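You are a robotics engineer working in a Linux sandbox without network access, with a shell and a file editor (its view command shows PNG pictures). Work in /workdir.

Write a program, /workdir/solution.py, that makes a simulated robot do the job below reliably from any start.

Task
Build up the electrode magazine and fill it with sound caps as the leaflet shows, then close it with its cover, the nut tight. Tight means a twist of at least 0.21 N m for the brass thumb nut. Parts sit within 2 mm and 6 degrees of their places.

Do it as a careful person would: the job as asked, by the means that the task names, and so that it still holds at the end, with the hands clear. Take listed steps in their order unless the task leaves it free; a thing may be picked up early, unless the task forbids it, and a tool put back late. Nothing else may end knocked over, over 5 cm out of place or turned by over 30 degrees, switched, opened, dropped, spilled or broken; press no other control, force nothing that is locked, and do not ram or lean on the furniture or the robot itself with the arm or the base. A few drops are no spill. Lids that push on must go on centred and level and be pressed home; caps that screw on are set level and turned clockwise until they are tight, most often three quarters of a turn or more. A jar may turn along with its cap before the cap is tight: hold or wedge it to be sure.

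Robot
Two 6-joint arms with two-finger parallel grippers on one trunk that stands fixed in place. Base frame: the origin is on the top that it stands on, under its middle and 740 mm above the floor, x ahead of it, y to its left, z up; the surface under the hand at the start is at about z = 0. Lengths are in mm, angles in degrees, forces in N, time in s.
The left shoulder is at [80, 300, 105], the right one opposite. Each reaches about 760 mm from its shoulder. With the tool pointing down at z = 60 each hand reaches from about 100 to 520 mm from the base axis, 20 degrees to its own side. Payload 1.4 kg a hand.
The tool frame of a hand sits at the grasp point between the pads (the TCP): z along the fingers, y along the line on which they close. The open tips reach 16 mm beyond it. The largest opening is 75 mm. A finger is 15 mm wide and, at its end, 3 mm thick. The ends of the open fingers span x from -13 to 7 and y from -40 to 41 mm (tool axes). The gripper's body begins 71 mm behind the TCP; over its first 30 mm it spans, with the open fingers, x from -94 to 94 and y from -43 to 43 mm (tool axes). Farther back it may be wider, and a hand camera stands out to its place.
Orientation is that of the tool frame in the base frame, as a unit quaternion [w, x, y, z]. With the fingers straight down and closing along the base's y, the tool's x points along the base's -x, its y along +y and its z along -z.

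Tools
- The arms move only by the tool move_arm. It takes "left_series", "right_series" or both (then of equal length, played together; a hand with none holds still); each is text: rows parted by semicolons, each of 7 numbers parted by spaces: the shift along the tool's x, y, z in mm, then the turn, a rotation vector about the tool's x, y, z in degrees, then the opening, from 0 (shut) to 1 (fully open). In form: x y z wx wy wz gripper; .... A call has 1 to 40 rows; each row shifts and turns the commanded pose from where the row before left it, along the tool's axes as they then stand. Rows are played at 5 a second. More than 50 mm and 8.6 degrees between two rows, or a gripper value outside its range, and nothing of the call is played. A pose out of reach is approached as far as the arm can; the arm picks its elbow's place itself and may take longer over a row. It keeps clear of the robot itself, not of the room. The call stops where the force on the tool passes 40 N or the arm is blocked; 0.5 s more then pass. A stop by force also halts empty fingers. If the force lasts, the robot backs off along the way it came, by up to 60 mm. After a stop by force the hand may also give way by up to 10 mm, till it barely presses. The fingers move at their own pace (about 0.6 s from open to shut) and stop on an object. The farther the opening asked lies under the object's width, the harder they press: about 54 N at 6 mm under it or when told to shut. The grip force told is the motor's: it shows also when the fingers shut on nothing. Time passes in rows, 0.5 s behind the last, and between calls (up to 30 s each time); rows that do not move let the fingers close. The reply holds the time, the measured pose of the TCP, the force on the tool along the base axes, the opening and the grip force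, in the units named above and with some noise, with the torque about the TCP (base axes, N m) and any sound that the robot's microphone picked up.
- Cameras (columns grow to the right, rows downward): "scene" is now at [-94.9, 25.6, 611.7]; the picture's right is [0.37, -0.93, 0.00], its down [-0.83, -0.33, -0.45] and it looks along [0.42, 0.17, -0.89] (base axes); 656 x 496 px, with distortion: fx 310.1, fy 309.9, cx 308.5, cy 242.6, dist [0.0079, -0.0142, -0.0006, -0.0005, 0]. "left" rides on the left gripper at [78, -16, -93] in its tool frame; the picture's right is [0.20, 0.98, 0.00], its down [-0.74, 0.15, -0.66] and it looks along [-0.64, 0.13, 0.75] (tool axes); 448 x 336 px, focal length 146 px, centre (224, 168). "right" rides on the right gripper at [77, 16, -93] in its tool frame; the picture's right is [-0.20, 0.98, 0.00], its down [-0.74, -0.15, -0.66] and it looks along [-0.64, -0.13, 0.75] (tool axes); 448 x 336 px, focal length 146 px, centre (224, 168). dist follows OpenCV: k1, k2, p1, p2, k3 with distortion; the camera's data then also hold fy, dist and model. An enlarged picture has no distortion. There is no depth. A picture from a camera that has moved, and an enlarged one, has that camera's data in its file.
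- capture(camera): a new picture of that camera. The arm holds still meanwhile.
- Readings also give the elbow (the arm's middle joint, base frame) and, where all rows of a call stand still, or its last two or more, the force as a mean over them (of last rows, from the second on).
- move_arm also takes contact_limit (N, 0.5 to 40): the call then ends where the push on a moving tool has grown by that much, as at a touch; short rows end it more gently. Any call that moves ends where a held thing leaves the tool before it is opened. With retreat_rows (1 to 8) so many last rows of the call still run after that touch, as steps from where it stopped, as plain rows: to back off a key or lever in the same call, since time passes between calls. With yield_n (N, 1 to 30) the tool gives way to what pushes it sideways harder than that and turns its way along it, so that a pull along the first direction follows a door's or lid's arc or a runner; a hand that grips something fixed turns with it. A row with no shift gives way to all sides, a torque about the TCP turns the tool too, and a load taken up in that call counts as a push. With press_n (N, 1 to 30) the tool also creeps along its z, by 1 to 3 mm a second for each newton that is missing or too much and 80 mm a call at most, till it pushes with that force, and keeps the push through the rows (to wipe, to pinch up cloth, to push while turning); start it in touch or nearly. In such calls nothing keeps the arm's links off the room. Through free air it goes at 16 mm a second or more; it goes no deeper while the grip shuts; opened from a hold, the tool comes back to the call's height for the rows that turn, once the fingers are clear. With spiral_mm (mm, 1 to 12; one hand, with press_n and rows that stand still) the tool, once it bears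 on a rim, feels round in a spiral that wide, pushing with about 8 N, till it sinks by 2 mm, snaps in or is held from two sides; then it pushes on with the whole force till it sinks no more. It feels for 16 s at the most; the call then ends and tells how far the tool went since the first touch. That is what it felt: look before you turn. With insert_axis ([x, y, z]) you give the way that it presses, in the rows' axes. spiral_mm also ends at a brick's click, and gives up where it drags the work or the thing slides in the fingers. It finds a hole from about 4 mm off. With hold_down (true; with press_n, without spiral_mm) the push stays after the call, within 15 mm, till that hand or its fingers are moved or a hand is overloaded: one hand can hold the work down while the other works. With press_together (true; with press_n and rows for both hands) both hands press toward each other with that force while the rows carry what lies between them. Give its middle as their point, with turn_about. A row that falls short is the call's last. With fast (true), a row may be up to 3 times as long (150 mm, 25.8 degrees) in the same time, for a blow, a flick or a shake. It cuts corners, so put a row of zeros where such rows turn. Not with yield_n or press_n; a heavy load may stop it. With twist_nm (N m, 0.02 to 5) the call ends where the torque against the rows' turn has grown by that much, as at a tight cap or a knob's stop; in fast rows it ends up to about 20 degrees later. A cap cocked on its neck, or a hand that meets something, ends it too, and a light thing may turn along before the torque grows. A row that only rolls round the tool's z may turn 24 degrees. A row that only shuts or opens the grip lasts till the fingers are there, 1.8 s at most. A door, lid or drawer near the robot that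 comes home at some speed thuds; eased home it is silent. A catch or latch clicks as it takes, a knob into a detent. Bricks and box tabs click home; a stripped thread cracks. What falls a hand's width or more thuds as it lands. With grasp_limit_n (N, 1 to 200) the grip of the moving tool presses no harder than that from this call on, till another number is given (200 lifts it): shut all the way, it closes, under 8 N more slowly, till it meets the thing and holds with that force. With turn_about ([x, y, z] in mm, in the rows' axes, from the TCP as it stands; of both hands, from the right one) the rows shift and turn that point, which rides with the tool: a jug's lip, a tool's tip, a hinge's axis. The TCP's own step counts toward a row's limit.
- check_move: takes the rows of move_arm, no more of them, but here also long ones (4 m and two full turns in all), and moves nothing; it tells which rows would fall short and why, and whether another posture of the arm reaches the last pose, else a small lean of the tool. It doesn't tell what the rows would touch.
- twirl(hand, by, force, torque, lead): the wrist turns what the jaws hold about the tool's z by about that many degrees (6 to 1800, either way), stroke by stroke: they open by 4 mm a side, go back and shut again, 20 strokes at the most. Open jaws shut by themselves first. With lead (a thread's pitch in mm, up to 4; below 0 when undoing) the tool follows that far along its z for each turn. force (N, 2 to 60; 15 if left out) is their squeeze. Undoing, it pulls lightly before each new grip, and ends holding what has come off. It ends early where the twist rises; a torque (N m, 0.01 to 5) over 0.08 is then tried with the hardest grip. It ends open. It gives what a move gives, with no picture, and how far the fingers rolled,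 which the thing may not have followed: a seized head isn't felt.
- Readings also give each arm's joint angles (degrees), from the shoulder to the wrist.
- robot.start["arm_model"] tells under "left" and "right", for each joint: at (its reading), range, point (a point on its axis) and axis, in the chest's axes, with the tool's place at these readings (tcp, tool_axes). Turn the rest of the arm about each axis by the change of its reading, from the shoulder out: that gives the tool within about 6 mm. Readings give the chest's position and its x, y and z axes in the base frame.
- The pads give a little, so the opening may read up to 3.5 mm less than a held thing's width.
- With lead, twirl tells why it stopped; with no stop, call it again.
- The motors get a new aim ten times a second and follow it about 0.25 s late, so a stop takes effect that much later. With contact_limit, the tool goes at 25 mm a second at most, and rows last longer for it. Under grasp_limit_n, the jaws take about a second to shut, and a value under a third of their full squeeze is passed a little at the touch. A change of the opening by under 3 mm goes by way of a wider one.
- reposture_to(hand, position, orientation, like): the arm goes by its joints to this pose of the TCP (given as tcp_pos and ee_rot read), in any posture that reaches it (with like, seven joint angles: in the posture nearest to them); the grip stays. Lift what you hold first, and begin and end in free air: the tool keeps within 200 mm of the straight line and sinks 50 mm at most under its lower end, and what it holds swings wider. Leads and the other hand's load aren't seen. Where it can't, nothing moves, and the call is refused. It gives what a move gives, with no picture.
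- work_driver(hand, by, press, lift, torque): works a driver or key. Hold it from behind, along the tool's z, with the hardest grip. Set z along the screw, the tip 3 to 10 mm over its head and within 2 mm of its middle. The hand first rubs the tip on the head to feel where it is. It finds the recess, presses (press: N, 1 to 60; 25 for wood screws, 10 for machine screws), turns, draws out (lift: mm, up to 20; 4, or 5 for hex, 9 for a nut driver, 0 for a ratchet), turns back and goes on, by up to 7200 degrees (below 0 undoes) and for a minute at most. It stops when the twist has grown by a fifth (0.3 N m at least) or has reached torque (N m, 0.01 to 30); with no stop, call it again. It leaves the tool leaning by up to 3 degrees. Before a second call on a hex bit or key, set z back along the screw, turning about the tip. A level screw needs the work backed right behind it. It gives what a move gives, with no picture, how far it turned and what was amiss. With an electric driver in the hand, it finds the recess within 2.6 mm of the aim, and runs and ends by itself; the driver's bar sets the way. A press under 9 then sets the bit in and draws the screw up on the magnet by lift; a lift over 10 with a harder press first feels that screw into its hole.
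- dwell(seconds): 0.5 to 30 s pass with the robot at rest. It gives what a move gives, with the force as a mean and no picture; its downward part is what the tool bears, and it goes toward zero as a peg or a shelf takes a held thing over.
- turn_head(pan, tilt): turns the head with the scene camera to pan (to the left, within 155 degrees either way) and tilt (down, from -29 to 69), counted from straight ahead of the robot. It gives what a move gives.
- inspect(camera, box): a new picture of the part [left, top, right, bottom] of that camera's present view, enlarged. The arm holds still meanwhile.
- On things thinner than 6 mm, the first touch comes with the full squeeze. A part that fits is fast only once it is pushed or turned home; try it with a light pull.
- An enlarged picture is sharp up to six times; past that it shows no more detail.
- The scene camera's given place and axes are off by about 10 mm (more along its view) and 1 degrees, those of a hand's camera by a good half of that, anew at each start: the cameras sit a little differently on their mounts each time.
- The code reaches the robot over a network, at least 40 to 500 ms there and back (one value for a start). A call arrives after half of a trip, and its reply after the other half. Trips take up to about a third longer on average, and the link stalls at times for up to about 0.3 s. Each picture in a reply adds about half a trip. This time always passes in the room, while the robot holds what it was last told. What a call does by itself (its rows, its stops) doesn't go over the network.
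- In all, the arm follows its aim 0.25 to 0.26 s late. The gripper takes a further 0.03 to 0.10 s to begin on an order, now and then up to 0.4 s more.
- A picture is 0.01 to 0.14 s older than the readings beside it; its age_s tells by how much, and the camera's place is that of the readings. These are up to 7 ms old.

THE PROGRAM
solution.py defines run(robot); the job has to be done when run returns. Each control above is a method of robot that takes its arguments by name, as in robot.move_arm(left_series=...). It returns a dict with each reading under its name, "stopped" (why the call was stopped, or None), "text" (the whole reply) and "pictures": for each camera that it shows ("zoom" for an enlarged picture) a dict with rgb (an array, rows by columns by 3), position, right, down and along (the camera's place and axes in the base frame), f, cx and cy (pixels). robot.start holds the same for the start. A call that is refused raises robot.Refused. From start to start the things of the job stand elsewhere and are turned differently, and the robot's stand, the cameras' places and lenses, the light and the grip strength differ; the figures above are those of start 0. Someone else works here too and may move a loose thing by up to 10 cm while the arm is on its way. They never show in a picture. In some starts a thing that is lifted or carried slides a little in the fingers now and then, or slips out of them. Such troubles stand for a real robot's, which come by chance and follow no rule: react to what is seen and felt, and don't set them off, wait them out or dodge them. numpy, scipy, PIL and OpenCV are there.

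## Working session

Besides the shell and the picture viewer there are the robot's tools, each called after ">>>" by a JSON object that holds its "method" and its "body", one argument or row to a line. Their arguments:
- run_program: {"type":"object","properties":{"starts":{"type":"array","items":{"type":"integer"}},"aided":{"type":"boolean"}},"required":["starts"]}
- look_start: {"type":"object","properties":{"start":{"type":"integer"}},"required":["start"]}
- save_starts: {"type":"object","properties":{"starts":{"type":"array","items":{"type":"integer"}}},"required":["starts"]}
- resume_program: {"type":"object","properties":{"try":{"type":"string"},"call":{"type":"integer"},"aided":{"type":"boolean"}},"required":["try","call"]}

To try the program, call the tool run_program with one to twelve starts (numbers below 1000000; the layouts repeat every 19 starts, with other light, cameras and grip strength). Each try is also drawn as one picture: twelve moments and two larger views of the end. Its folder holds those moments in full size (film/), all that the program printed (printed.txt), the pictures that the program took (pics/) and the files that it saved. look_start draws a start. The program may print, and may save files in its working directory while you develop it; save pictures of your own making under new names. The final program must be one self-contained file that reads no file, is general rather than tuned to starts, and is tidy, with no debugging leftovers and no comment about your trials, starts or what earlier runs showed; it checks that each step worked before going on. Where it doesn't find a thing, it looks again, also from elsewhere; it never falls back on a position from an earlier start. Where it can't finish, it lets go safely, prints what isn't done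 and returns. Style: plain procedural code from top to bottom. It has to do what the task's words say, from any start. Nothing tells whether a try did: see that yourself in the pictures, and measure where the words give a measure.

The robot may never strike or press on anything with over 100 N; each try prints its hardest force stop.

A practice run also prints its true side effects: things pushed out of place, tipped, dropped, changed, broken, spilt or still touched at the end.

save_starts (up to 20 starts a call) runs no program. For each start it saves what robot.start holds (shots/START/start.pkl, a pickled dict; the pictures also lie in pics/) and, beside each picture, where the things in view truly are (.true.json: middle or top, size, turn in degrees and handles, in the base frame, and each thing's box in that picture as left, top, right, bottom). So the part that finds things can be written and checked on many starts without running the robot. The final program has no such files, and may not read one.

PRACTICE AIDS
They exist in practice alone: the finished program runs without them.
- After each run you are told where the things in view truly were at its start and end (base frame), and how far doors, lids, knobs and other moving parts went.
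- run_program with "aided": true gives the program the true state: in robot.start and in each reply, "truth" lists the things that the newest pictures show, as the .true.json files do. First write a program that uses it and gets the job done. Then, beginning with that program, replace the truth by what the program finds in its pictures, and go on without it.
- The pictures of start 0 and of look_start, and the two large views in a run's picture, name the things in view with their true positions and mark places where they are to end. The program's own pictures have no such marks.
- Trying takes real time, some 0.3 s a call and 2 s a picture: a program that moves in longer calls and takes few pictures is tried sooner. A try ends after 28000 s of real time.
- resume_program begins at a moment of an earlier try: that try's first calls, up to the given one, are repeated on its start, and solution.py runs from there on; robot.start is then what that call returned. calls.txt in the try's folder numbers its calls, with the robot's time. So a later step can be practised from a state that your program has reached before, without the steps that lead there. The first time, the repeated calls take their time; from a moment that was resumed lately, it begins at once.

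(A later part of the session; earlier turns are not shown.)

>>> {"method": "run_program", "body": {
  "starts": [0,1,3,4,6,9,10,11,12,14,15,17],
  "aided": true
}}

```text
start 0: the program ran to its end; ended at 745 s after 541 calls; force stops 0; side effects: none; picture: runs/027_start0/film.png
truly, at the start (base frame, mm): black cap carrier middle [268.0, 371.0, 13.0], turned 29.0 degrees; red end stop middle [271.0, 10.0, 11.0], turned -103.0 degrees; domed copper cap middle [287.0, -188.0, 11.0], turned 123.0 degrees; domed copper cap middle [107.0, 170.0, 11.0], turned -62.0 degrees; pointed silver cap middle [177.0, -177.0, 16.0], turned -168.0 degrees; domed copper cap middle [408.0, -144.0, 11.0], turned 32.0 degrees; pointed silver cap middle [417.0, -4.0, 12.0], turned -117.0 degrees; pointed silver cap middle [363.0, 258.0, 12.0], turned -144.0 degrees; domed copper cap middle [429.0, -94.0, 11.0], turned 9.0 degrees; domed copper cap middle [173.0, -89.0, 15.0], turned -11.0 degrees; pointed silver cap middle [494.0, 117.0, 12.0], turned -76.0 degrees; domed copper cap middle [166.0, 108.0, 11.0], turned -133.0 degrees; clear magazine cover middle [456.0, 516.0, 8.0], turned 175.0 degrees; brass thumb nut middle [579.0, 62.0, 9.0], turned -82.0 degrees; leaflet middle [601.0, -249.0, 133.0], turned -149.0 degrees; burnt welding cap middle [245.0, -37.0, 14.0], turned -135.0 degrees
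truly, at the end (base frame, mm): black cap carrier middle [335.0, 103.0, 37.0], turned -135.0 degrees; red end stop middle [271.0, 10.0, 11.0], turned -103.0 degrees; domed copper cap middle [287.0, -188.0, 11.0], turned 123.0 degrees; domed copper cap middle [107.0, 170.0, 11.0], turned -62.0 degrees; pointed silver cap middle [177.0, -177.0, 16.0], turned -168.0 degrees; domed copper cap middle [408.0, -144.0, 11.0], turned 32.0 degrees; pointed silver cap middle [417.0, -4.0, 12.0], turned -117.0 degrees; pointed silver cap middle [363.0, 258.0, 12.0], turned -144.0 degrees; domed copper cap middle [429.0, -94.0, 11.0], turned 9.0 degrees; domed copper cap middle [173.0, -89.0, 15.0], turned -11.0 degrees; pointed silver cap middle [494.0, 117.0, 12.0], turned -76.0 degrees; domed copper cap middle [166.0, 108.0, 11.0], turned -133.0 degrees; clear magazine cover middle [336.0, 102.0, 57.0], turned 117.0 degrees; brass thumb nut middle [336.0, 103.0, 77.0], turned 117.0 degrees; burnt welding cap middle [245.0, -37.0, 14.0], turned -135.0 degrees; blue cap tray middle [177.0, -71.0, 5.0], turned -135.0 degrees

start 1: the program ran to its end; ended at 789 s after 463 calls; force stops 0; side effects: cm nut is still touched; picture: runs/027_start1/film.png
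truly, at the start (base frame, mm): black cap carrier middle [241.0, 49.0, 13.0], turned -177.0 degrees; red end stop middle [394.0, -143.0, 11.0], turned -99.0 degrees; domed copper cap middle [117.0, -147.0, 11.0], turned 77.0 degrees; domed copper cap middle [474.0, -221.0, 11.0], turned -20.0 degrees; pointed silver cap middle [207.0, -603.0, 12.0], turned 123.0 degrees; domed copper cap middle [344.0, -595.0, 11.0], turned -139.0 degrees; pointed silver cap middle [299.0, -588.0, 12.0], turned -36.0 degrees; domed copper cap middle [436.0, -306.0, 11.0], turned -40.0 degrees; domed copper cap middle [425.0, -208.0, 11.0], turned 25.0 degrees; pointed silver cap middle [184.0, -303.0, 8.0], turned -168.0 degrees; domed copper cap middle [413.0, -258.0, 11.0], turned 64.0 degrees; clear magazine cover middle [317.0, 264.0, 8.0], turned 127.0 degrees; brass thumb nut middle [150.0, -258.0, 9.0], turned -6.0 degrees; burnt welding cap middle [299.0, -353.0, 14.0], turned -90.0 degrees; blue cap tray middle [275.0, -425.0, 5.0], turned -90.0 degrees; burnt welding cap middle [251.0, -449.0, 14.0], turned -90.0 degrees
truly, at the end (base frame, mm): black cap carrier middle [265.0, -190.0, 37.0], turned -90.0 degrees; red end stop middle [394.0, -143.0, 11.0], turned -99.0 degrees; domed copper cap middle [117.0, -147.0, 11.0], turned 77.0 degrees; domed copper cap middle [474.0, -221.0, 11.0], turned -20.0 degrees; pointed silver cap middle [196.0, -455.0, 16.0], turned 17.0 degrees; domed copper cap middle [436.0, -306.0, 11.0], turned -40.0 degrees; domed copper cap middle [425.0, -208.0, 11.0], turned 25.0 degrees; pointed silver cap middle [184.0, -303.0, 8.0], turned -168.0 degrees; domed copper cap middle [413.0, -258.0, 11.0], turned 64.0 degrees; clear magazine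 cover middle [265.0, -190.0, 57.0], turned 108.0 degrees; brass thumb nut middle [265.0, -190.0, 77.0], turned -101.0 degrees; burnt welding cap middle [299.0, -353.0, 14.0], turned -90.0 degrees; blue cap tray middle [275.0, -425.0, 5.0], turned -90.0 degrees; burnt welding cap middle [251.0, -449.0, 14.0], turned -90.0 degrees; leaflet middle [713.0, -131.0, 133.0], turned -89.0 degrees

start 3: the program ran to its end; ended at 643 s after 329 calls; force stops 0; side effects: none; picture: runs/027_start3/film.png
truly, at the start (base frame, mm): black cap carrier middle [228.0, 52.0, 13.0], turned -48.0 degrees; red end stop middle [118.0, -160.0, 11.0], turned 106.0 degrees; domed copper cap middle [64.0, -123.0, 11.0], turned -147.0 degrees; domed copper cap middle [412.0, -266.0, 11.0], turned 1.0 degrees; pointed silver cap middle [305.0, -526.0, 16.0], turned 3.0 degrees; domed copper cap middle [211.0, -400.0, 15.0], turned -163.0 degrees; pointed silver cap middle [191.0, -442.0, 16.0], turned -100.0 degrees; pointed silver cap middle [418.0, -188.0, 12.0], turned -141.0 degrees; domed copper cap middle [426.0, -327.0, 11.0], turned 87.0 degrees; domed copper cap middle [223.0, -586.0, 11.0], turned -2.0 degrees; pointed silver cap middle [463.0, -513.0, 12.0], turned 127.0 degrees; domed copper cap middle [165.0, -303.0, 11.0], turned 0.0 degrees; clear magazine cover middle [339.0, 268.0, 8.0], turned 160.0 degrees; brass thumb nut middle [474.0, -241.0, 9.0], turned -148.0 degrees; burnt welding cap middle [255.0, -465.0, 14.0], turned -89.0 degrees; blue cap tray middle [279.0, -441.0, 5.0], turned -89.0 degrees
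truly, at the end (base frame, mm): black cap carrier middle [265.0, -190.0, 37.0], turned -90.0 degrees; red end stop middle [118.0, -160.0, 11.0], turned 106.0 degrees; domed copper cap middle [64.0, -123.0, 11.0], turned -147.0 degrees; domed copper cap middle [412.0, -266.0, 11.0], turned 1.0 degrees; pointed silver cap middle [305.0, -526.0, 16.0], turned 3.0 degrees; domed copper cap middle [211.0, -400.0, 15.0], turned -163.0 degrees; pointed silver cap middle [191.0, -442.0, 16.0], turned -100.0 degrees; pointed silver cap middle [418.0, -188.0, 12.0], turned -141.0 degrees; domed copper cap middle [426.0, -327.0, 11.0], turned 87.0 degrees; domed copper cap middle [223.0, -586.0, 11.0], turned -2.0 degrees; pointed silver cap middle [463.0, -513.0, 12.0], turned 127.0 degrees; domed copper cap middle [165.0, -303.0, 11.0], turned 0.0 degrees; clear magazine cover middle [265.0, -190.0, 57.0], turned 52.0 degrees; brass thumb nut middle [265.0, -190.0, 74.0], turned 63.0 degrees

start 4: the program ran to its end; ended at 721 s after 330 calls; force stops 0; side effects: none; picture: runs/027_start4/film.png
truly, at the start (base frame, mm): black cap carrier middle [154.0, -177.0, 13.0], turned -53.0 degrees; red end stop middle [543.0, -406.0, 15.0], turned 6.0 degrees; domed copper cap middle [768.0, -151.0, 11.0], turned -89.0 degrees; domed copper cap middle [512.0, -109.0, 11.0], turned -30.0 degrees; pointed silver cap middle [652.0, -79.0, 12.0], turned 70.0 degrees; domed copper cap middle [546.0, -301.0, 15.0], turned -41.0 degrees; pointed silver cap middle [680.0, -453.0, 12.0], turned -17.0 degrees; pointed silver cap middle [527.0, -483.0, 12.0], turned 65.0 degrees; domed copper cap middle [235.0, -273.0, 11.0], turned -167.0 degrees; domed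 copper cap middle [277.0, -210.0, 11.0], turned 57.0 degrees; pointed silver cap middle [280.0, -264.0, 12.0], turned 85.0 degrees; domed copper cap middle [325.0, -322.0, 11.0], turned 98.0 degrees; clear magazine cover middle [271.0, 182.0, 8.0], turned 140.0 degrees; brass thumb nut middle [547.0, -29.0, 9.0], turned 165.0 degrees; vacuum flask middle [375.0, 530.0, 127.0], turned -45.0 degrees; leaflet middle [654.0, 219.0, 133.0], turned -45.0 degrees
truly, at the end (base frame, mm): black cap carrier middle [392.0, -159.0, 37.0], turned -45.0 degrees; red end stop middle [543.0, -406.0, 15.0], turned 6.0 degrees; domed copper cap middle [768.0, -151.0, 11.0], turned -89.0 degrees; domed copper cap middle [512.0, -109.0, 11.0], turned -30.0 degrees; pointed silver cap middle [652.0, -79.0, 12.0], turned 70.0 degrees; domed copper cap middle [546.0, -301.0, 15.0], turned -41.0 degrees; pointed silver cap middle [680.0, -453.0, 12.0], turned -17.0 degrees; pointed silver cap middle [527.0, -483.0, 12.0], turned 65.0 degrees; domed copper cap middle [235.0, -273.0, 11.0], turned -167.0 degrees; domed copper cap middle [277.0, -210.0, 11.0], turned 57.0 degrees; pointed silver cap middle [280.0, -264.0, 12.0], turned 85.0 degrees; domed copper cap middle [325.0, -322.0, 11.0], turned 98.0 degrees; clear magazine cover middle [392.0, -159.0, 57.0], turned 88.0 degrees; brass thumb nut middle [392.0, -159.0, 74.0], turned -12.0 degrees

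start 6: the program ran to its end; ended at 548 s after 307 calls; force stops 0; side effects: none; picture: runs/027_start6/film.png
truly, at the start (base frame, mm): black cap carrier middle [154.0, -169.0, 13.0], turned -7.0 degrees; red end stop middle [684.0, -238.0, 11.0], turned -23.0 degrees; domed copper cap middle [614.0, -107.0, 11.0], turned 96.0 degrees; domed copper cap middle [315.0, -336.0, 11.0], turned 150.0 degrees; pointed silver cap middle [484.0, -88.0, 12.0], turned 84.0 degrees; domed copper cap middle [425.0, -421.0, 11.0], turned -10.0 degrees; pointed silver cap middle [384.0, -304.0, 12.0], turned 6.0 degrees; pointed silver cap middle [538.0, -323.0, 16.0], turned 126.0 degrees; domed copper cap middle [650.0, -161.0, 11.0], turned 110.0 degrees; domed copper cap middle [511.0, -383.0, 15.0], turned -25.0 degrees; pointed silver cap middle [668.0, -346.0, 16.0], turned 16.0 degrees; domed copper cap middle [473.0, -40.0, 11.0], turned -106.0 degrees; clear magazine cover middle [142.0, 145.0, 8.0], turned -107.0 degrees; brass thumb nut middle [564.0, -66.0, 9.0], turned 159.0 degrees; burnt welding cap middle [532.0, -250.0, 14.0], turned -45.0 degrees; blue cap tray middle [566.0, -318.0, 5.0], turned -45.0 degrees
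truly, at the end (base frame, mm): black cap carrier middle [392.0, -159.0, 37.0], turned -45.0 degrees; red end stop middle [684.0, -238.0, 11.0], turned -23.0 degrees; domed copper cap middle [614.0, -107.0, 11.0], turned 96.0 degrees; domed copper cap middle [315.0, -336.0, 11.0], turned 150.0 degrees; pointed silver cap middle [484.0, -88.0, 12.0], turned 84.0 degrees; pointed silver cap middle [384.0, -304.0, 12.0], turned 6.0 degrees; pointed silver cap middle [538.0, -323.0, 16.0], turned 126.0 degrees; domed copper cap middle [650.0, -161.0, 11.0], turned 110.0 degrees; domed copper cap middle [511.0, -383.0, 15.0], turned -25.0 degrees; pointed silver cap middle [668.0, -346.0, 16.0], turned 16.0 degrees; domed copper cap middle [473.0, -40.0, 11.0], turned -106.0 degrees; clear magazine cover middle [392.0, -160.0, 57.0], turned -156.0 degrees; brass thumb nut middle [392.0, -159.0, 74.0], turned 149.0 degrees; white spatter guard middle [-297.0, 424.0, 8.0], turned -45.0 degrees

start 9: the program ran to its end; ended at 669 s after 432 calls; force stops 0; side effects: none; picture: runs/027_start9/film.png
truly, at the start (base frame, mm): black cap carrier middle [536.0, 278.0, 13.0], turned -123.0 degrees; red end stop middle [136.0, 178.0, 11.0], turned -98.0 degrees; domed copper cap middle [183.0, 195.0, 11.0], turned -169.0 degrees; domed copper cap middle [544.0, 113.0, 11.0], turned -130.0 degrees; pointed silver cap middle [167.0, -98.0, 16.0], turned -172.0 degrees; domed copper cap middle [464.0, -43.0, 11.0], turned -155.0 degrees; pointed silver cap middle [123.0, -141.0, 12.0], turned -96.0 degrees; pointed silver cap middle [99.0, 131.0, 12.0], turned 58.0 degrees; domed copper cap middle [392.0, -63.0, 11.0], turned -90.0 degrees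; domed copper cap middle [219.0, 237.0, 11.0], turned -39.0 degrees; pointed silver cap middle [339.0, -126.0, 12.0], turned 20.0 degrees; domed copper cap middle [260.0, 91.0, 8.0], turned -32.0 degrees; clear magazine cover middle [754.0, 378.0, 8.0], turned -136.0 degrees; brass thumb nut middle [418.0, 21.0, 9.0], turned 126.0 degrees; hand brush middle [297.0, -524.0, 39.0], turned -57.0 degrees; blue cap tray middle [212.0, -35.0, 5.0], turned -135.0 degrees
truly, at the end (base frame, mm): black cap carrier middle [371.0, 138.0, 37.0], turned -135.0 degrees; red end stop middle [136.0, 178.0, 11.0], turned -98.0 degrees; domed copper cap middle [183.0, 195.0, 11.0], turned -169.0 degrees; domed copper cap middle [544.0, 113.0, 11.0], turned -130.0 degrees; pointed silver cap middle [167.0, -98.0, 16.0], turned -172.0 degrees; domed copper cap middle [464.0, -43.0, 11.0], turned -155.0 degrees; pointed silver cap middle [123.0, -141.0, 12.0], turned -96.0 degrees; pointed silver cap middle [99.0, 131.0, 12.0], turned 58.0 degrees; domed copper cap middle [392.0, -63.0, 11.0], turned -90.0 degrees; domed copper cap middle [219.0, 237.0, 11.0], turned -39.0 degrees; pointed silver cap middle [339.0, -126.0, 12.0], turned 20.0 degrees; domed copper cap middle [260.0, 91.0, 8.0], turned -32.0 degrees; clear magazine cover middle [371.0, 138.0, 57.0], turned -155.0 degrees; brass thumb nut middle [371.0, 138.0, 75.0], turned 147.0 degrees
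Not done: the nut is not tight.

start 10: the program ran to its end; ended at 308 s after 218 calls; force stops 0; side effects: none; picture: runs/027_start10/film.png
truly, at the start (base frame, mm): black cap carrier middle [357.0, 370.0, 13.0], turned 37.0 degrees; red end stop middle [378.0, 5.0, 11.0], turned 167.0 degrees; domed copper cap middle [72.0, -151.0, 11.0], turned -85.0 degrees; domed copper cap middle [438.0, 43.0, 11.0], turned 116.0 degrees; pointed silver cap middle [232.0, 259.0, 12.0], turned -140.0 degrees; domed copper cap middle [204.0, -129.0, 15.0], turned 172.0 degrees; pointed silver cap middle [296.0, 277.0, 12.0], turned 94.0 degrees; pointed silver cap middle [332.0, 27.0, 12.0], turned 15.0 degrees; domed copper cap middle [554.0, 99.0, 11.0], turned -92.0 degrees; domed copper cap middle [401.0, -120.0, 11.0], turned -8.0 degrees; pointed silver cap middle [192.0, 42.0, 16.0], turned 130.0 degrees; domed copper cap middle [484.0, 71.0, 11.0], turned -91.0 degrees; clear magazine cover middle [745.0, 452.0, 8.0], turned 20.0 degrees; brass thumb nut middle [495.0, 234.0, 9.0], turned -174.0 degrees; hand brush middle [297.0, -524.0, 39.0], turned -57.0 degrees; burnt welding cap middle [280.0, -2.0, 14.0], turned -135.0 degrees
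truly, at the end (base frame, mm): black cap carrier middle [371.0, 138.0, 37.0], turned -135.0 degrees; red end stop middle [378.0, 5.0, 11.0], turned 167.0 degrees; domed copper cap middle [72.0, -151.0, 11.0], turned -85.0 degrees; domed copper cap middle [438.0, 43.0, 11.0], turned 116.0 degrees; pointed silver cap middle [232.0, 259.0, 12.0], turned -140.0 degrees; domed copper cap middle [204.0, -129.0, 15.0], turned 172.0 degrees; pointed silver cap middle [296.0, 277.0, 12.0], turned 94.0 degrees; pointed silver cap middle [332.0, 27.0, 12.0], turned 15.0 degrees; domed copper cap middle [554.0, 99.0, 11.0], turned -92.0 degrees; domed copper cap middle [401.0, -120.0, 11.0], turned -8.0 degrees; pointed silver cap middle [192.0, 42.0, 16.0], turned 130.0 degrees; domed copper cap middle [484.0, 71.0, 11.0], turned -91.0 degrees; clear magazine cover middle [778.0, 430.0, 8.0], turned 27.0 degrees; brass thumb nut middle [495.0, 234.0, 9.0], turned -174.0 degrees; vacuum flask middle [1061.0, 156.0, 127.0], turned -135.0 degrees; flask cup middle [1061.0, 156.0, 232.0], turned -135.0 degrees

start 11: the program ran to its end; ended at 852 s after 501 calls; force stops 0; side effects: cm nut is still touched; picture: runs/027_start11/film.png
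truly, at the start (base frame, mm): black cap carrier middle [414.0, 357.0, 13.0], turned 42.0 degrees; red end stop middle [455.0, -54.0, 11.0], turned 72.0 degrees; domed copper cap middle [280.0, 210.0, 11.0], turned -178.0 degrees; domed copper cap middle [445.0, 8.0, 11.0], turned -115.0 degrees; pointed silver cap middle [127.0, 170.0, 12.0], turned -100.0 degrees; domed copper cap middle [414.0, -68.0, 11.0], turned 62.0 degrees; pointed silver cap middle [250.0, 111.0, 12.0], turned 143.0 degrees; pointed silver cap middle [187.0, 69.0, 16.0], turned -139.0 degrees; domed copper cap middle [104.0, 50.0, 11.0], turned -135.0 degrees; domed copper cap middle [259.0, 261.0, 11.0], turned 93.0 degrees; pointed silver cap middle [380.0, -103.0, 12.0], turned 58.0 degrees; domed copper cap middle [519.0, 9.0, 11.0], turned -144.0 degrees; clear magazine cover middle [629.0, 413.0, 8.0], turned -129.0 degrees; brass thumb nut middle [596.0, 90.0, 9.0], turned 176.0 degrees; hand brush middle [297.0, -524.0, 39.0], turned -57.0 degrees; leaflet middle [652.0, -80.0, 133.0], turned -128.0 degrees
truly, at the end (base frame, mm): black cap carrier middle [371.0, 138.0, 37.0], turned -135.0 degrees; red end stop middle [455.0, -54.0, 11.0], turned 72.0 degrees; domed copper cap middle [280.0, 210.0, 11.0], turned -178.0 degrees; domed copper cap middle [445.0, 8.0, 11.0], turned -115.0 degrees; pointed silver cap middle [127.0, 170.0, 12.0], turned -100.0 degrees; domed copper cap middle [414.0, -68.0, 11.0], turned 62.0 degrees; pointed silver cap middle [250.0, 111.0, 12.0], turned 143.0 degrees; pointed silver cap middle [187.0, 69.0, 16.0], turned -139.0 degrees; domed copper cap middle [104.0, 50.0, 11.0], turned -135.0 degrees; domed copper cap middle [259.0, 261.0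, 11.0], turned 93.0 degrees; pointed silver cap middle [380.0, -103.0, 12.0], turned 58.0 degrees; domed copper cap middle [519.0, 9.0, 11.0], turned -144.0 degrees; clear magazine cover middle [371.0, 137.0, 57.0], turned -171.0 degrees; brass thumb nut middle [371.0, 138.0, 78.0], turned -27.0 degrees; burnt welding cap middle [280.0, -2.0, 14.0], turned -135.0 degrees; blue cap tray middle [212.0, -35.0, 5.0], turned -135.0 degrees

start 12: the program ran to its end; ended at 722 s after 481 calls; force stops 0; side effects: none; picture: runs/027_start12/film.png
truly, at the start (base frame, mm): black cap carrier middle [604.0, 200.0, 13.0], turned -20.0 degrees; red end stop middle [497.0, 72.0, 11.0], turned 117.0 degrees; domed copper cap middle [467.0, 69.0, 8.0], turned -138.0 degrees; domed copper cap middle [311.0, -212.0, 11.0], turned -32.0 degrees; pointed silver cap middle [-19.0, -78.0, 12.0], turned -76.0 degrees; domed copper cap middle [178.0, 250.0, 11.0], turned -142.0 degrees; pointed silver cap middle [252.0, -53.0, 16.0], turned -66.0 degrees; pointed silver cap middle [511.0, -25.0, 12.0], turned -3.0 degrees; domed copper cap middle [235.0, 215.0, 11.0], turned 124.0 degrees; domed copper cap middle [182.0, 156.0, 11.0], turned -133.0 degrees; pointed silver cap middle [407.0, -73.0, 12.0], turned -97.0 degrees; domed copper cap middle [238.0, -164.0, 15.0], turned 146.0 degrees; clear magazine cover middle [711.0, 391.0, 8.0], turned 129.0 degrees; brass thumb nut middle [264.0, 255.0, 9.0], turned 9.0 degrees; hand brush middle [297.0, -524.0, 39.0], turned -57.0 degrees; burnt welding cap middle [302.0, -2.0, 14.0], turned -135.0 degrees
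truly, at the end (base frame, mm): black cap carrier middle [371.0, 138.0, 37.0], turned -135.0 degrees; red end stop middle [497.0, 72.0, 11.0], turned 117.0 degrees; domed copper cap middle [467.0, 69.0, 8.0], turned -138.0 degrees; domed copper cap middle [311.0, -212.0, 11.0], turned -32.0 degrees; pointed silver cap middle [-19.0, -78.0, 12.0], turned -76.0 degrees; domed copper cap middle [178.0, 250.0, 11.0], turned -142.0 degrees; pointed silver cap middle [252.0, -53.0, 16.0], turned -66.0 degrees; pointed silver cap middle [511.0, -25.0, 12.0], turned -3.0 degrees; domed copper cap middle [235.0, 215.0, 11.0], turned 124.0 degrees; domed copper cap middle [182.0, 156.0, 11.0], turned -133.0 degrees; pointed silver cap middle [407.0, -73.0, 12.0], turned -97.0 degrees; domed copper cap middle [238.0, -164.0, 15.0], turned 146.0 degrees; clear magazine cover middle [371.0, 138.0, 57.0], turned 24.0 degrees; brass thumb nut middle [371.0, 138.0, 74.0], turned 42.0 degrees

start 14: the program ran to its end; ended at 720 s after 447 calls; force stops 0; side effects: none; picture: runs/027_start14/film.png
truly, at the start (base frame, mm): black cap carrier middle [377.0, 326.0, 13.0], turned 53.0 degrees; red end stop middle [315.0, -133.0, 11.0], turned -12.0 degrees; domed copper cap middle [172.0, -169.0, 15.0], turned -143.0 degrees; domed copper cap middle [309.0, -207.0, 11.0], turned 154.0 degrees; pointed silver cap middle [142.0, 104.0, 12.0], turned 170.0 degrees; domed copper cap middle [285.0, -258.0, 11.0], turned 4.0 degrees; pointed silver cap middle [461.0, 178.0, 12.0], turned 75.0 degrees; pointed silver cap middle [239.0, 27.0, 12.0], turned -139.0 degrees; domed copper cap middle [267.0, -195.0, 11.0], turned 153.0 degrees; domed copper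 cap middle [12.0, -146.0, 11.0], turned -142.0 degrees; pointed silver cap middle [502.0, 94.0, 12.0], turned 32.0 degrees; domed copper cap middle [153.0, -13.0, 15.0], turned -58.0 degrees; clear magazine cover middle [672.0, 332.0, 8.0], turned -2.0 degrees; brass thumb nut middle [365.0, -45.0, 9.0], turned 11.0 degrees; blue cap tray middle [177.0, -71.0, 5.0], turned -135.0 degrees; burnt welding cap middle [245.0, -37.0, 14.0], turned -135.0 degrees
truly, at the end (base frame, mm): black cap carrier middle [336.0, 103.0, 37.0], turned -135.0 degrees; red end stop middle [315.0, -133.0, 11.0], turned -12.0 degrees; domed copper cap middle [172.0, -169.0, 15.0], turned -143.0 degrees; domed copper cap middle [309.0, -207.0, 11.0], turned 154.0 degrees; pointed silver cap middle [142.0, 104.0, 12.0], turned 170.0 degrees; domed copper cap middle [285.0, -258.0, 11.0], turned 4.0 degrees; pointed silver cap middle [461.0, 178.0, 12.0], turned 75.0 degrees; pointed silver cap middle [239.0, 27.0, 12.0], turned -139.0 degrees; domed copper cap middle [267.0, -195.0, 11.0], turned 153.0 degrees; domed copper cap middle [12.0, -146.0, 11.0], turned -142.0 degrees; pointed silver cap middle [502.0, 94.0, 12.0], turned 32.0 degrees; domed copper cap middle [153.0, -13.0, 15.0], turned -58.0 degrees; clear magazine cover middle [336.0, 103.0, 57.0], turned -34.0 degrees; brass thumb nut middle [336.0, 103.0, 74.0], turned -150.0 degrees; burnt welding cap middle [245.0, -37.0, 14.0], turned -135.0 degrees; blue cap tray middle [177.0, -71.0, 5.0], turned -135.0 degrees

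start 15: the program ran to its end; ended at 807 s after 469 calls; force stops 0; side effects: none; picture: runs/027_start15/film.png
truly, at the start (base frame, mm): black cap carrier middle [380.0, 367.0, 13.0], turned 94.0 degrees; red end stop middle [147.0, -144.0, 15.0], turned 107.0 degrees; domed copper cap middle [218.0, -115.0, 15.0], turned 94.0 degrees; domed copper cap middle [209.0, 178.0, 11.0], turned -141.0 degrees; pointed silver cap middle [262.0, 254.0, 12.0], turned 141.0 degrees; domed copper cap middle [368.0, -53.0, 11.0], turned 130.0 degrees; pointed silver cap middle [336.0, -98.0, 8.0], turned -143.0 degrees; pointed silver cap middle [293.0, -153.0, 12.0], turned 138.0 degrees; domed copper cap middle [433.0, -92.0, 11.0], turned -112.0 degrees; domed copper cap middle [414.0, -6.0, 11.0], turned 163.0 degrees; pointed silver cap middle [243.0, -218.0, 12.0], turned -15.0 degrees; domed copper cap middle [292.0, -17.0, 11.0], turned -18.0 degrees; clear magazine cover middle [717.0, 379.0, 8.0], turned -162.0 degrees; brass thumb nut middle [471.0, 229.0, 9.0], turned -101.0 degrees; burnt welding cap middle [245.0, -37.0, 14.0], turned -135.0 degrees; hand brush middle [262.0, -559.0, 39.0], turned -57.0 degrees
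truly, at the end (base frame, mm): black cap carrier middle [336.0, 103.0, 37.0], turned -135.0 degrees; red end stop middle [147.0, -144.0, 15.0], turned 107.0 degrees; domed copper cap middle [218.0, -115.0, 15.0], turned 94.0 degrees; domed copper cap middle [209.0, 178.0, 11.0], turned -141.0 degrees; pointed silver cap middle [262.0, 254.0, 12.0], turned 141.0 degrees; domed copper cap middle [368.0, -53.0, 11.0], turned 130.0 degrees; pointed silver cap middle [336.0, -98.0, 8.0], turned -143.0 degrees; pointed silver cap middle [293.0, -153.0, 12.0], turned 138.0 degrees; domed copper cap middle [433.0, -92.0, 11.0], turned -112.0 degrees; domed copper cap middle [414.0, -6.0, 11.0], turned 163.0 degrees; pointed silver cap middle [243.0, -218.0, 12.0], turned -15.0 degrees; domed copper cap middle [292.0, -17.0, 11.0], turned -18.0 degrees; clear magazine cover middle [336.0, 103.0, 57.0], turned -171.0 degrees; brass thumb nut middle [336.0, 103.0, 75.0], turned -56.0 degrees; burnt welding cap middle [245.0, -37.0, 14.0], turned -135.0 degrees; blue cap tray middle [177.0, -71.0, 5.0], turned -135.0 degrees

start 17: the program ran to its end; ended at 532 s after 328 calls; force stops 0; side effects: none; picture: runs/027_start17/film.png
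truly, at the start (base frame, mm): black cap carrier middle [520.0, 212.0, 13.0], turned -40.0 degrees; red end stop middle [304.0, -187.0, 11.0], turned -74.0 degrees; domed copper cap middle [131.0, 229.0, 11.0], turned 24.0 degrees; domed copper cap middle [199.0, 156.0, 11.0], turned -130.0 degrees; pointed silver cap middle [214.0, -67.0, 16.0], turned 27.0 degrees; domed copper cap middle [410.0, -36.0, 11.0], turned -157.0 degrees; pointed silver cap middle [178.0, 120.0, 12.0], turned -164.0 degrees; pointed silver cap middle [224.0, -129.0, 16.0], turned 136.0 degrees; domed copper cap middle [311.0, -26.0, 8.0], turned 145.0 degrees; domed copper cap middle [382.0, -81.0, 11.0], turned 177.0 degrees; pointed silver cap middle [247.0, -235.0, 12.0], turned 62.0 degrees; domed copper cap middle [136.0, -25.0, 15.0], turned 176.0 degrees; clear magazine cover middle [688.0, 326.0, 8.0], turned 75.0 degrees; brass thumb nut middle [452.0, 9.0, 9.0], turned -35.0 degrees; blue cap tray middle [177.0, -71.0, 5.0], turned -135.0 degrees; burnt welding cap middle [245.0, -37.0, 14.0], turned -135.0 degrees
truly, at the end (base frame, mm): black cap carrier middle [336.0, 102.0, 37.0], turned -135.0 degrees; red end stop middle [304.0, -187.0, 11.0], turned -74.0 degrees; domed copper cap middle [131.0, 229.0, 11.0], turned 24.0 degrees; domed copper cap middle [199.0, 156.0, 11.0], turned -130.0 degrees; pointed silver cap middle [214.0, -67.0, 16.0], turned 27.0 degrees; domed copper cap middle [410.0, -36.0, 11.0], turned -157.0 degrees; pointed silver cap middle [178.0, 120.0, 12.0], turned -164.0 degrees; pointed silver cap middle [224.0, -129.0, 16.0], turned 136.0 degrees; domed copper cap middle [311.0, -26.0, 8.0], turned 145.0 degrees; domed copper cap middle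 [382.0, -81.0, 11.0], turned 177.0 degrees; pointed silver cap middle [247.0, -235.0, 12.0], turned 62.0 degrees; domed copper cap middle [136.0, -25.0, 15.0], turned 176.0 degrees; clear magazine cover middle [336.0, 102.0, 57.0], turned 27.0 degrees; brass thumb nut middle [336.0, 103.0, 74.0], turned -57.0 degrees
```

```bash
cd /workdir; python3 ev.py 027; cat lg.sh
```

```text
0 : SURVEY@4 CAR cov lost-nut@157 SURVEY@158 lost-nut@221 SURVEY@222 SWEEP-nut@278 r SWEEP-nut@410 thread1 REACH@464 tw0.02 capped@541 END n=541 t=744.7 wall=1100.42
1 : SURVEY@4 CAR cov moved-nut@162 REACH@169 lost-nut@172 SURVEY@173 moved-nut@229x3 REACH@241 lost-nut@244 SURVEY@246 moved-nut@302x4 NOLINE@320 thread1FAIL r SURVEY@328 thread1 capped@463 END n=463 t=787.8 wall=1100.76
3 : SURVEY@4 CAR cov thread1 tw0.01 SLIP-nut@310 tw0.40 NUT=True REACH@325 END n=329 t=642.9 wall=884.16
4 : SURVEY@4 CAR cov r thread1 tw0.00 tw0.38 NUT=True END n=330 t=720.7 wall=969.77
6 : SURVEY@4 CAR cov r thread1 tw0.47 NUT=True END n=307 t=547.8 wall=817.33
9 : SURVEY@4 CAR lost-cov@135 r SURVEY@142 cov thread1 NUT=False END n=432 t=669.2 wall=1060.54
10 : SURVEY@4 CAR lost-cov@99 SURVEY@100 lost-cov@134 SURVEY@135 lost-cov@176 SURVEY@177 lost-cov@218 skip_cover@218 capped@218 END n=218 t=308.1 wall=499.69
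11 : SURVEY@4 CAR cov r thread1 tw0.01x2 tw0.02x3 tw0.03 tw0.02 tw0.01 capped@501 END n=501 t=851.5 wall=1100.67
12 : SURVEY@4 CAR r cov thread1 tw0.01 tw0.02 tw0.01x2 tw0.00 SLIP-nut@465 tw0.50 NUT=True capped@481 END n=481 t=722.0 wall=1101.63
14 : SURVEY@4 CAR cov thread1 tw0.00 tw0.04 tw0.02 tw0.01 tw0.03 tw0.01 tw0.02 SLIP-nut@445 capped@447 END n=447 t=720.4 wall=1101.22
15 : SURVEY@4 CAR r cov thread1 tw0.01 tw0.00 tw0.01 tw0.03x2 tw0.00 tw0.01 capped@469 END n=469 t=806.9 wall=1100.83
17 : SURVEY@4 CAR SLIP-cov@93 r lost-cov@104 SURVEY@105 cov r thread1 REACH@217x8 tw0.49 NUT=True REACH@324 END n=328 t=532.1 wall=798.21
#!/bin/bash
# lg.sh RUN first last : compact log
awk -v a=$2 -v b=$3 '$1>=a && $1<=b' /workdir/runs/$1/log.txt | sed 's/sup \([0-9.]*\) surp \([0-9]*\)[.0-9]* n [0-9]* \[[^]]*\]/\1 s\2/; s/look_at_magazine/mag/; s/look_at_held/held/; s/look_at_part/part/; s/ \+/ /g; s/\.0\([],]\)/\1/g; s/ yaw [-0-9.]*//; s/ F \[[^]]*\]//' | cut -c1-${4:-170}
```

```bash
cd /workdir; grep -n "start_thread\|run_down" runs/027_start6/log.txt | head; ./lg.sh 027_start6 135 310 190
```

```text
107: 170  199.3   start_thread right
123: 188  231.2   start_thread -> True
124: 188  231.2   run_down right
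215: 303  534.0   run_down -> True
 135 157.6 held -> 0.54 s0 rel [-0.9 0.1 79. ] lean 0.73 open 32.30 true [394, -158, 87] tilt 0
 135 157.6 line_up -> True
 136 159.8 lower -> 0.76
 137 159.8 mag -> 0.89 s2 rel [-0.1 -0.1 69.1] lean 1.00 open 32.30 true [393, -159, 77] tilt 1
 138 162.3 move_tool -> True [17. 11.3 5.7 0. ] miss [-0.6 -0.3 0.4]
 138 162.3 lower -> 0.37
 139 162.3 mag -> 0.89 s1 rel [ 0.9 -0. 49.3] lean 0.51 open 32.30 true [392, -160, 57] tilt 1
 140 162.3 held -> 0.46 s0 rel [ 0.8 0. 49.4] lean 0.37 open 32.30 true [392, -160, 57] tilt 1
 140 162.3 put_in -> True
 140 162.3 let_go right
 142 165.9 move_tool -> True [12 25 45] miss [-0.4 -0.9 -0.6]
 142 165.9 let_go -> True
 142 165.9 seat_part -> True
 142 165.9 plan_grasp -> nut [567.1 -57.8 9. ] lean 0.00 right tilt 24.00 q [25. 61.2 36. 60.5 1. 2.2]
 142 165.9 pick right
 146 169.7 part -> 0.64 s0 nut [565. -58.6 9. ] lean 0.00 true [564, -66, 9] tilt 0
 147 171.8 move_tool -> True [30 16] miss [ 1.3 -1.4 3.9]
 148 171.8 part -> 0.63 s0 nut [564.1 -58.6 8.9] lean 0.00 true [564, -66, 9] tilt 0
 149 173.7 move_tool -> True [8 0] miss [ 1.4 -1. 1.7]
 150 173.7 part -> 0.57 s1 nut [564.8 -58.8 9. ] lean 0.00 true [564, -66, 9] tilt 0
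 152 177.2 move_tool -> True [12 45] miss [ 1.3 -0. -0.6]
 153 177.2 held -> 0.58 s0 rel [-193. 59.3 43.8] lean 5.40 open 30.20 true [572, -64, 52] tilt 5
 153 177.2 pick -> held
 153 177.2 seat_part right
 153 177.2 set_down right
 156 180.6 held -> 0.59 s0 rel [ -11.1 -198.7 46. ] lean 0.17 open 30.20 true [262, -11, 55] tilt 1
 157 182.9 move_tool -> True [20. 8. -1.5] miss [-1.4 1. 3.7]
 157 182.9 let_go right
 159 186.1 move_tool -> True [12 25 45] miss [ 1.2 1.1 -0.8]
 159 186.1 let_go -> True
 159 186.1 set_down -> True
 159 186.1 seat_part -> True
 159 186.1 plan_grasp -> nut [264. -8. 9.] lean 0.00 right tilt 0.00 q [ 61.3 21. 103.2 57.3 1. -91.1]
 159 186.1 pick right
 163 191.4 part -> 0.56 s0 nut [263.8 -7.7 9. ] lean 0.00 true [262, -12, 9] tilt 0
 164 193.4 move_tool -> True [30 16] miss [-0.1 0.7 0.6]
 165 193.4 part -> 0.59 s0 nut [263.6 -7.1 9. ] lean 0.00 true [262, -12, 9] tilt 0
 166 195.3 move_tool -> True [8 0] miss [ 0.1 -1. 1. ]
 167 195.3 part -> 0.59 s0 nut [264.3 -7.6 9. ] lean 0.00 true [262, -12, 9] tilt 0
 169 199.3 move_tool -> True [12 45] miss [-0.9 -2. -2.2]
 170 199.3 held -> 0.66 s0 rel [ -9.5 -194.6 43.1] lean 1.17 open 30.70 true [261, -14, 52] tilt 0
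 170 199.3 pick -> held
 170 199.3 seat_part right
 170 199.3 start_thread right
 170 199.3 line_up right
 173 202.4 mag -> 0.81 s2 rel [-0.7 3.6 94.1] lean 0.16 open 30.60 true [396, -161, 103] tilt 1
 174 202.4 held -> 0.62 s0 rel [-0.8 3.6 94.1] lean 0.11 open 30.60 true [396, -161, 103] tilt 1
 176 204.8 mag -> 0.82 s0 rel [-0.1 -0. 83.2] lean 1.61 open 30.60 true [393, -159, 93] tilt 3
 178 207.7 aim -> 0.69
 179 207.7 held -> 0.60 s0 rel [-0.9 0.3 83.8] lean 1.71 open 30.60 true [394, -159, 93] tilt 3
 179 207.7 line_up -> True
 180 209.6 lower -> 0.47
 181 209.6 mag -> 0.81 s4 rel [ 0.4 -0.3 72.2] lean 0.38 open 30.60 true [392, -159, 82] tilt 0
 182 209.6 held -> 0.61 s0 rel [ 0.4 -0.5 72.3] lean 1.34 open 30.60 true [392, -159, 82] tilt 0
 184 227.4 turn_hand -> True [-0.09, -0.12, 0.14] q6 101.20
 185 229.3 turn_hand -> True [0.25, -0.61, -0.11] q6 100.30
 186 229.3 mag -> 0.72 s3 rel [ 0.6 -0.3 71.7] lean 0.56 open 30.40 true [392, -159, 81] tilt 0
 187 229.3 held -> 0.60 s0 rel [ 0.8 0.1 71.9] lean 1.38 open 30.40 true [392, -159, 81] tilt 0
 188 231.2 turn_hand -> True [-0.21, 0.2, 0.1] q6 100.59
 188 231.2 start_thread -> True
 188 231.2 run_down right
 189 231.2 mag -> 0.73 s12 rel [ 0.4 0.1 71.6] lean 0.59 open 30.40 true [392, -159, 81] tilt 0
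 190 231.2 held -> 0.61 s0 rel [ 0.6 0.3 71.6] lean 1.35 open 30.40 true [392, -159, 81] tilt 0
 192 240.5 turn_hand -> True [0.05, 0.18, -0.11] q6 -103.51
 193 240.5 mag -> 0.69 s3
 193 240.5 aim -> 0.70
 194 242.0 lower -> -0.50
 195 243.7 regrip_nut -> True
 197 259.8 turn_hand -> True [0.1, -0.13, 0.12] q6 102.40
 198 259.8 mag -> 0.75 s2 rel [ 0.5 -0.4 70.8] lean 0.18 open 30.80 true [392, -159, 80] tilt 0
 199 259.8 held -> 0.61 s0 rel [ 0.6 0.2 71. ] lean 1.68 open 30.80 true [392, -159, 80] tilt 0
 201 268.9 turn_hand -> True [-0.13, 0.09, -0.07] q6 -102.99
 202 268.9 mag -> 0.69 s0
 204 271.8 aim -> 1.57
 205 273.0 lower -> -0.86
 206 274.2 regrip_nut -> True
 208 288.7 turn_hand -> True [-0.06, 0.38, 0.12] q6 103.50
 209 288.7 mag -> 0.76 s1 rel [ 1. -0.8 70.4] lean 0.46 open 31.00 true [392, -159, 79] tilt 0
 210 288.7 held -> 0.60 s3 rel [ 0.9 0.3 69.8] lean 1.76 open 31.00 true [392, -159, 79] tilt 0
 212 297.7 turn_hand -> True [-0.12, 0.04, -0.07] q6 -103.30
 213 297.7 mag -> 0.69 s0
 215 300.6 aim -> 2.24
 216 301.9 lower -> -2.09
 217 303.1 regrip_nut -> True
 219 318.6 turn_hand -> True [0.08, 0.1, 0.15] q6 103.40
 220 318.6 mag -> 0.75 s2 rel [ 0.8 -0.5 69. ] lean 0.50 open 30.40 true [392, -159, 78] tilt 0
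 221 318.6 held -> 0.59 s1 rel [ 0.9 0.3 69.1] lean 1.79 open 30.40 true [392, -159, 78] tilt 0
 223 327.5 turn_hand -> True [-0.11, 0.05, -0.05] q6 -103.11
 224 327.5 mag -> 0.70 s0
 228 333.1 aim -> 2.13
 229 334.3 lower -> -2.65
 230 335.6 regrip_nut -> True
 232 352.2 turn_hand -> True [0.13, 0, 0.12] q6 103.20
 233 352.2 mag -> 0.74 s1 rel [ 0.6 -1. 68.6] lean 0.81 open 30.80 true [392, -159, 78] tilt 0
 234 352.2 held -> 0.59 s2 rel [ 0.9 0.3 68.3] lean 1.87 open 30.80 true [392, -159, 78] tilt 0
 236 361.2 turn_hand -> True [-0.11, 0.1, -0.07] q6 -103.20
 237 361.2 mag -> 0.69 s0
 239 364.1 aim -> 2.44
 240 365.3 lower -> -1.98
 241 367.1 regrip_nut -> True
 243 384.8 turn_hand -> True [0.15, -0.05, 0.05] q6 103.00
 244 384.8 mag -> 0.76 s0 rel [ 0.3 -0.9 67.8] lean 1.03 open 31.00 true [392, -159, 77] tilt 0
 245 384.8 held -> 0.61 s1 rel [ 1. 0.3 67.4] lean 1.94 open 31.00 true [392, -159, 77] tilt 0
 247 393.9 turn_hand -> True [-0.15, 0.07, -0.09] q6 -103.20
 248 393.9 mag -> 0.69 s1
 249 395.8 aim -> 3.13
 250 397.2 lower -> -0.73
 251 398.9 regrip_nut -> True
 253 415.4 turn_hand -> True [0.24, -0.25, 0.12] q6 103.01
 254 415.4 mag -> 0.75 s1 rel [ 0.6 -0.8 66.9] lean 1.17 open 30.40 true [392, -159, 76] tilt 0
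 255 415.4 held -> 0.54 s1 rel [ 0.6 0. 67.1] lean 1.31 open 30.40 true [392, -159, 76] tilt 0
 257 424.4 turn_hand -> True [-0.12, 0.06, -0.1] q6 -103.20
 258 424.4 mag -> 0.68 s0
 259 426.3 aim -> 3.36
 260 427.7 lower -> -1.72
 261 429.0 regrip_nut -> True
 263 445.4 turn_hand -> True [0.24, -0.34, 0.12] q6 103.00
 264 445.4 mag -> 0.75 s0 rel [ 0.7 -1. 66.7] lean 1.19 open 30.80 true [392, -159, 75] tilt 0
 265 445.4 held -> 0.57 s1 rel [ 0.5 -0.1 66.6] lean 1.23 open 30.80 true [392, -159, 75] tilt 0
 267 454.5 turn_hand -> True [-0.12, 0.07, -0.1] q6 -103.01
 268 454.5 mag -> 0.69 s0
 269 456.4 aim -> 2.76
 270 457.8 lower -> -0.09
 271 459.1 regrip_nut -> True
 273 474.2 turn_hand -> True [0.28, -0.33, 0.12] q6 103.20
 274 474.2 mag -> 0.74 s0 rel [ 0.2 -1.3 66.1] lean 1.25 open 31.00 true [392, -159, 75] tilt 0
 275 474.2 held -> 0.55 s2 rel [ 0.8 0.2 65.3] lean 1.38 open 31.00 true [392, -159, 75] tilt 0
 277 483.3 turn_hand -> True [-0.11, 0.05, -0.09] q6 -103.31
 278 483.3 mag -> 0.71 s1
 279 485.2 aim -> 3.92
 280 486.8 lower -> 0.74
 281 488.0 regrip_nut -> True
 283 507.2 STOPPED move_arm stopped in row 22 (right hand): the torque grew by the amount asked; the commanded pose is now the measured one [-0.9, 0.2, 1.5] [0.1, -0.5, -0.1]
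 283 507.2 turn_hand -> False [0.05, 0.43, 0] q6 90.79
 286 516.4 turn_hand -> True [-0.13, 0.06, -0.08] q6 -103.20
 287 516.4 mag -> 0.70 s0
 287 516.4 aim -> 0.57
 288 517.9 lower -> -0.34
 289 519.1 regrip_nut -> True
 289 519.1 tighten right
 290 520.6 turn_hand -> True [0.09, 0.03, 0.45] q6 -102.80
 292 522.8 twist_felt -> 0.37
 293 524.2 turn_hand -> True [0.32, -0.64, 0.61] q6 -101.19
 295 526.5 twist_felt -> 0.47
 296 527.9 turn_hand -> True [0.35, -0.28, 0.63] q6 -99.51
 298 530.1 twist_felt -> 0.49
 299 531.8 turn_hand -> True [0.26, -0.34, 0.73] q6 -97.90
 301 534.0 twist_felt -> 0.59
 301 534.0 tighten -> 0.47
 302 534.0 mag -> 0.82 s2 rel [ 0.4 -0.1 65.4] lean 0.20 open 30.50 true [392, -159, 74] tilt 0
 303 534.0 held -> 0.52 s1 rel [ 0.3 -0.5 65.1] lean 1.76 open 30.50 true [392, -159, 74] tilt 0
 303 534.0 run_down -> True
 303 534.0 let_go right
 305 538.1 move_tool -> True [12 25 45] miss [ 2.6 2. -3.2]
 305 538.1 let_go -> True
 305 538.1 seat_part -> True
 307 547.8 END 817.33
```

```bash
cd /workdir; ./lg.sh 027_start9 225 440 150 | grep -v "aim\|lower\|regrip\|mag -> [0-9.]* s[0-9]*$" | cut -c1-150 | head -90
```

```text
 225 249.5 move_tool -> True [17. 11.3 5.7 0. ] miss [-0.3 -0.4 0.5]
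 226 249.5 mag -> 0.82 s5 rel [-0.1 0.4 49.7] lean 0.16 open 31.90 true [372, 138, 58] tilt 0
 227 249.5 held -> 0.46 s0 rel [-0.2 0.4 49.8] lean 0.21 open 31.90 true [372, 138, 58] tilt 0
 227 249.5 put_in -> True
 227 249.5 let_go left
 229 253.0 move_tool -> True [12 25 45] miss [0.4 0.7 0.4]
 229 253.0 let_go -> True
 229 253.0 seat_part -> True
 229 253.0 plan_grasp -> nut [418.4 22.8 9. ] lean 0.00 left tilt 0.00 q [-42.2 46.4 62.6 70.9 2.9 72.4]
 229 253.0 pick left
 233 258.0 part -> 0.56 s0 nut [417. 23.5 9. ] lean 0.00 true [418, 21, 9] tilt 0
 234 259.9 move_tool -> True [30 16] miss [ 0.8 -0.2 -3. ]
 235 259.9 part -> 0.56 s1 nut [417.4 23. 9. ] lean 0.00 true [418, 21, 9] tilt 0
 236 262.0 move_tool -> True [8 0] miss [0.6 0. 0.5]
 237 262.0 part -> 0.54 s0 nut [417.4 23. 9. ] lean 0.00 true [418, 21, 9] tilt 0
 239 266.2 move_tool -> True [12 45] miss [ 0.2 0.6 -0.1]
 240 266.2 held -> 0.58 s0 rel [-116.5 48.8 47.4] lean 0.90 open 31.00 true [420, 20, 57] tilt 1
 240 266.2 pick -> held
 240 266.2 seat_part left
 240 266.2 start_thread left
 240 266.2 line_up left
 243 273.4 mag -> 0.66 s4 rel [-1.6 1.3 91.8] lean 0.43 open 31.00 true [372, 135, 101] tilt 1
 244 273.4 held -> 0.50 s0 rel [-1.6 1.2 91.7] lean 0.76 open 31.00 true [372, 135, 101] tilt 1
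 246 275.5 mag -> 0.70 s0 rel [-1.3 0.9 76.9] lean 0.57 open 31.00 true [372, 136, 86] tilt 1
 255 286.4 mag -> 0.69 s2 rel [-0.3 -0.5 76.9] lean 0.89 open 31.00 true [372, 138, 86] tilt 1
 256 286.4 held -> 0.55 s0 rel [-0.2 -0.5 76.9] lean 1.06 open 31.00 true [372, 138, 86] tilt 1
 256 286.4 line_up -> True
 260 291.1 mag -> 0.68 s3 rel [-0.2 -0.4 75.4] lean 0.98 open 31.00 true [372, 138, 85] tilt 1
 261 291.1 held -> 0.58 s0 rel [-0.1 -0.5 75.3] lean 1.48 open 31.00 true [372, 138, 85] tilt 1
 263 307.0 turn_hand -> True [-0.36, -0.27, 0.13] q6 96.40
 264 308.7 turn_hand -> True [-0.3, -0.66, -0.05] q6 96.30
 265 308.7 mag -> 0.73 s6 rel [ 0.4 0.7 71.6] lean 0.70 open 31.00 true [371, 138, 81] tilt 0
 266 308.7 held -> 0.53 s0 rel [ 0.3 0.8 71.7] lean 1.47 open 31.00 true [371, 138, 81] tilt 0
 267 310.6 turn_hand -> True [-0.02, 0.38, -0.09] q6 95.90
 267 310.6 start_thread -> True
 267 310.6 run_down left
 268 310.6 mag -> 0.73 s11 rel [ 0. 0.5 71.4] lean 0.28 open 31.00 true [371, 138, 81] tilt 0
 269 310.6 held -> 0.51 s0 rel [ 0.1 0.7 71.4] lean 0.93 open 31.00 true [371, 138, 81] tilt 0
 271 319.8 turn_hand -> True [-0.03, 0.1, -0.05] q6 -107.40
 276 338.4 turn_hand -> True [-0.06, -0.21, 0.14] q6 97.90
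 277 338.4 mag -> 0.72 s0 rel [ 1.1 0.1 71.8] lean 0.24 open 30.80 true [371, 138, 80] tilt 0
 278 338.4 held -> 0.54 s3 rel [ 0.4 -0. 71.7] lean 0.92 open 30.80 true [371, 138, 80] tilt 0
 280 347.4 turn_hand -> True [-0.01, 0.16, -0.06] q6 -107.50
 285 365.1 turn_hand -> True [-0.16, -0.24, 0.14] q6 97.90
 286 365.1 mag -> 0.73 s1 rel [ 1.5 0.3 71.9] lean 0.50 open 30.40 true [371, 138, 79] tilt 0
 287 365.1 held -> 0.53 s7 rel [ 0.2 0.6 70.1] lean 1.15 open 30.40 true [371, 138, 79] tilt 0
 289 374.4 turn_hand -> True [-0.01, 0.14, -0.08] q6 -107.60
 296 394.4 turn_hand -> True [0.03, -0.01, 0.13] q6 98.59
 297 394.4 mag -> 0.74 s1 rel [ 1.7 0.6 70.1] lean 0.42 open 30.80 true [371, 138, 78] tilt 0
 298 394.4 held -> 0.56 s8 rel [ 0.2 0.6 69.2] lean 1.05 open 30.80 true [371, 138, 78] tilt 0
 300 403.4 turn_hand -> True [-0.03, 0.16, -0.06] q6 -107.60
 307 424.3 turn_hand -> True [-0.04, -0.18, 0.13] q6 97.90
 308 424.3 mag -> 0.73 s1 rel [ 1.5 0.3 69. ] lean 0.47 open 31.00 true [371, 138, 78] tilt 0
 309 424.3 held -> 0.54 s6 rel [ 0.2 0.6 68.5] lean 0.72 open 31.00 true [371, 138, 78] tilt 0
 311 433.5 turn_hand -> True [-0.05, 0.13, -0.1] q6 -107.61
 321 460.1 turn_hand -> True [0.03, -0.03, 0.12] q6 98.40
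 322 460.1 mag -> 0.72 s0 rel [ 1. 0.2 68.6] lean 0.65 open 30.40 true [371, 138, 77] tilt 0
 323 460.1 held -> 0.51 s2 rel [ 0.2 0.1 68.3] lean 0.59 open 30.40 true [371, 138, 77] tilt 0
 325 469.1 turn_hand -> True [-0.04, 0.14, -0.09] q6 -107.50
 333 491.0 turn_hand -> True [-0.02, -0.11, 0.12] q6 98.69
 334 491.0 mag -> 0.72 s0 rel [ 0.8 -0.3 68.4] lean 0.77 open 31.00 true [371, 138, 76] tilt 0
 335 491.0 held -> 0.50 s1 rel [ 0.4 -0.1 68. ] lean 1.23 open 31.00 true [371, 138, 76] tilt 0
 337 500.0 turn_hand -> True [-0.01, 0.16, -0.08] q6 -107.60
 347 525.2 turn_hand -> True [0.08, 0.06, 0.11] q6 98.70
 348 525.2 mag -> 0.70 s0 rel [ 0.9 -0.1 68.2] lean 0.76 open 31.20 true [371, 138, 75] tilt 0
 349 525.2 held -> 0.48 s3 rel [ 0.6 -0.3 67.5] lean 1.31 open 31.20 true [371, 138, 75] tilt 0
 351 534.2 turn_hand -> True [-0.05, 0.15, -0.09] q6 -107.40
 360 559.2 turn_hand -> True [0.08, -0.08, 0.16] q6 98.69
 361 559.2 mag -> 0.74 s0 rel [ 1. 0. 67.3] lean 0.89 open 30.80 true [371, 138, 75] tilt 0
 362 559.2 held -> 0.48 s3 rel [ 0.5 -0.4 66.8] lean 1.40 open 30.80 true [371, 138, 75] tilt 0
 364 568.2 turn_hand -> True [0, 0.15, -0.1] q6 -107.29
 374 581.9 turn_hand -> True [-0.01, 0.13, -0.07] q6 -107.90
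 381 591.6 turn_hand -> True [-0.06, 0.12, -0.02] q6 -107.70
 388 601.4 turn_hand -> True [-0.09, 0.01, -0.05] q6 -107.90
 395 610.8 turn_hand -> True [-0.01, 0.1, -0.1] q6 -107.90
 402 620.5 turn_hand -> True [0, 0.11, -0.07] q6 -107.80
 409 630.1 turn_hand -> True [-0.08, 0.09, -0.02] q6 -107.71
 416 639.7 turn_hand -> True [-0.05, 0.04, -0.02] q6 -107.59
 423 649.5 turn_hand -> True [-0.1, 0.02, -0.05] q6 -107.70
 428 656.0 run_down -> False
 428 656.0 let_go left
 430 659.5 move_tool -> True [12 25 45] miss [ 5.3 -1.3 6.6]
 430 659.5 let_go -> True
 430 659.5 seat_part -> True
 432 669.2 END 1060.54
```

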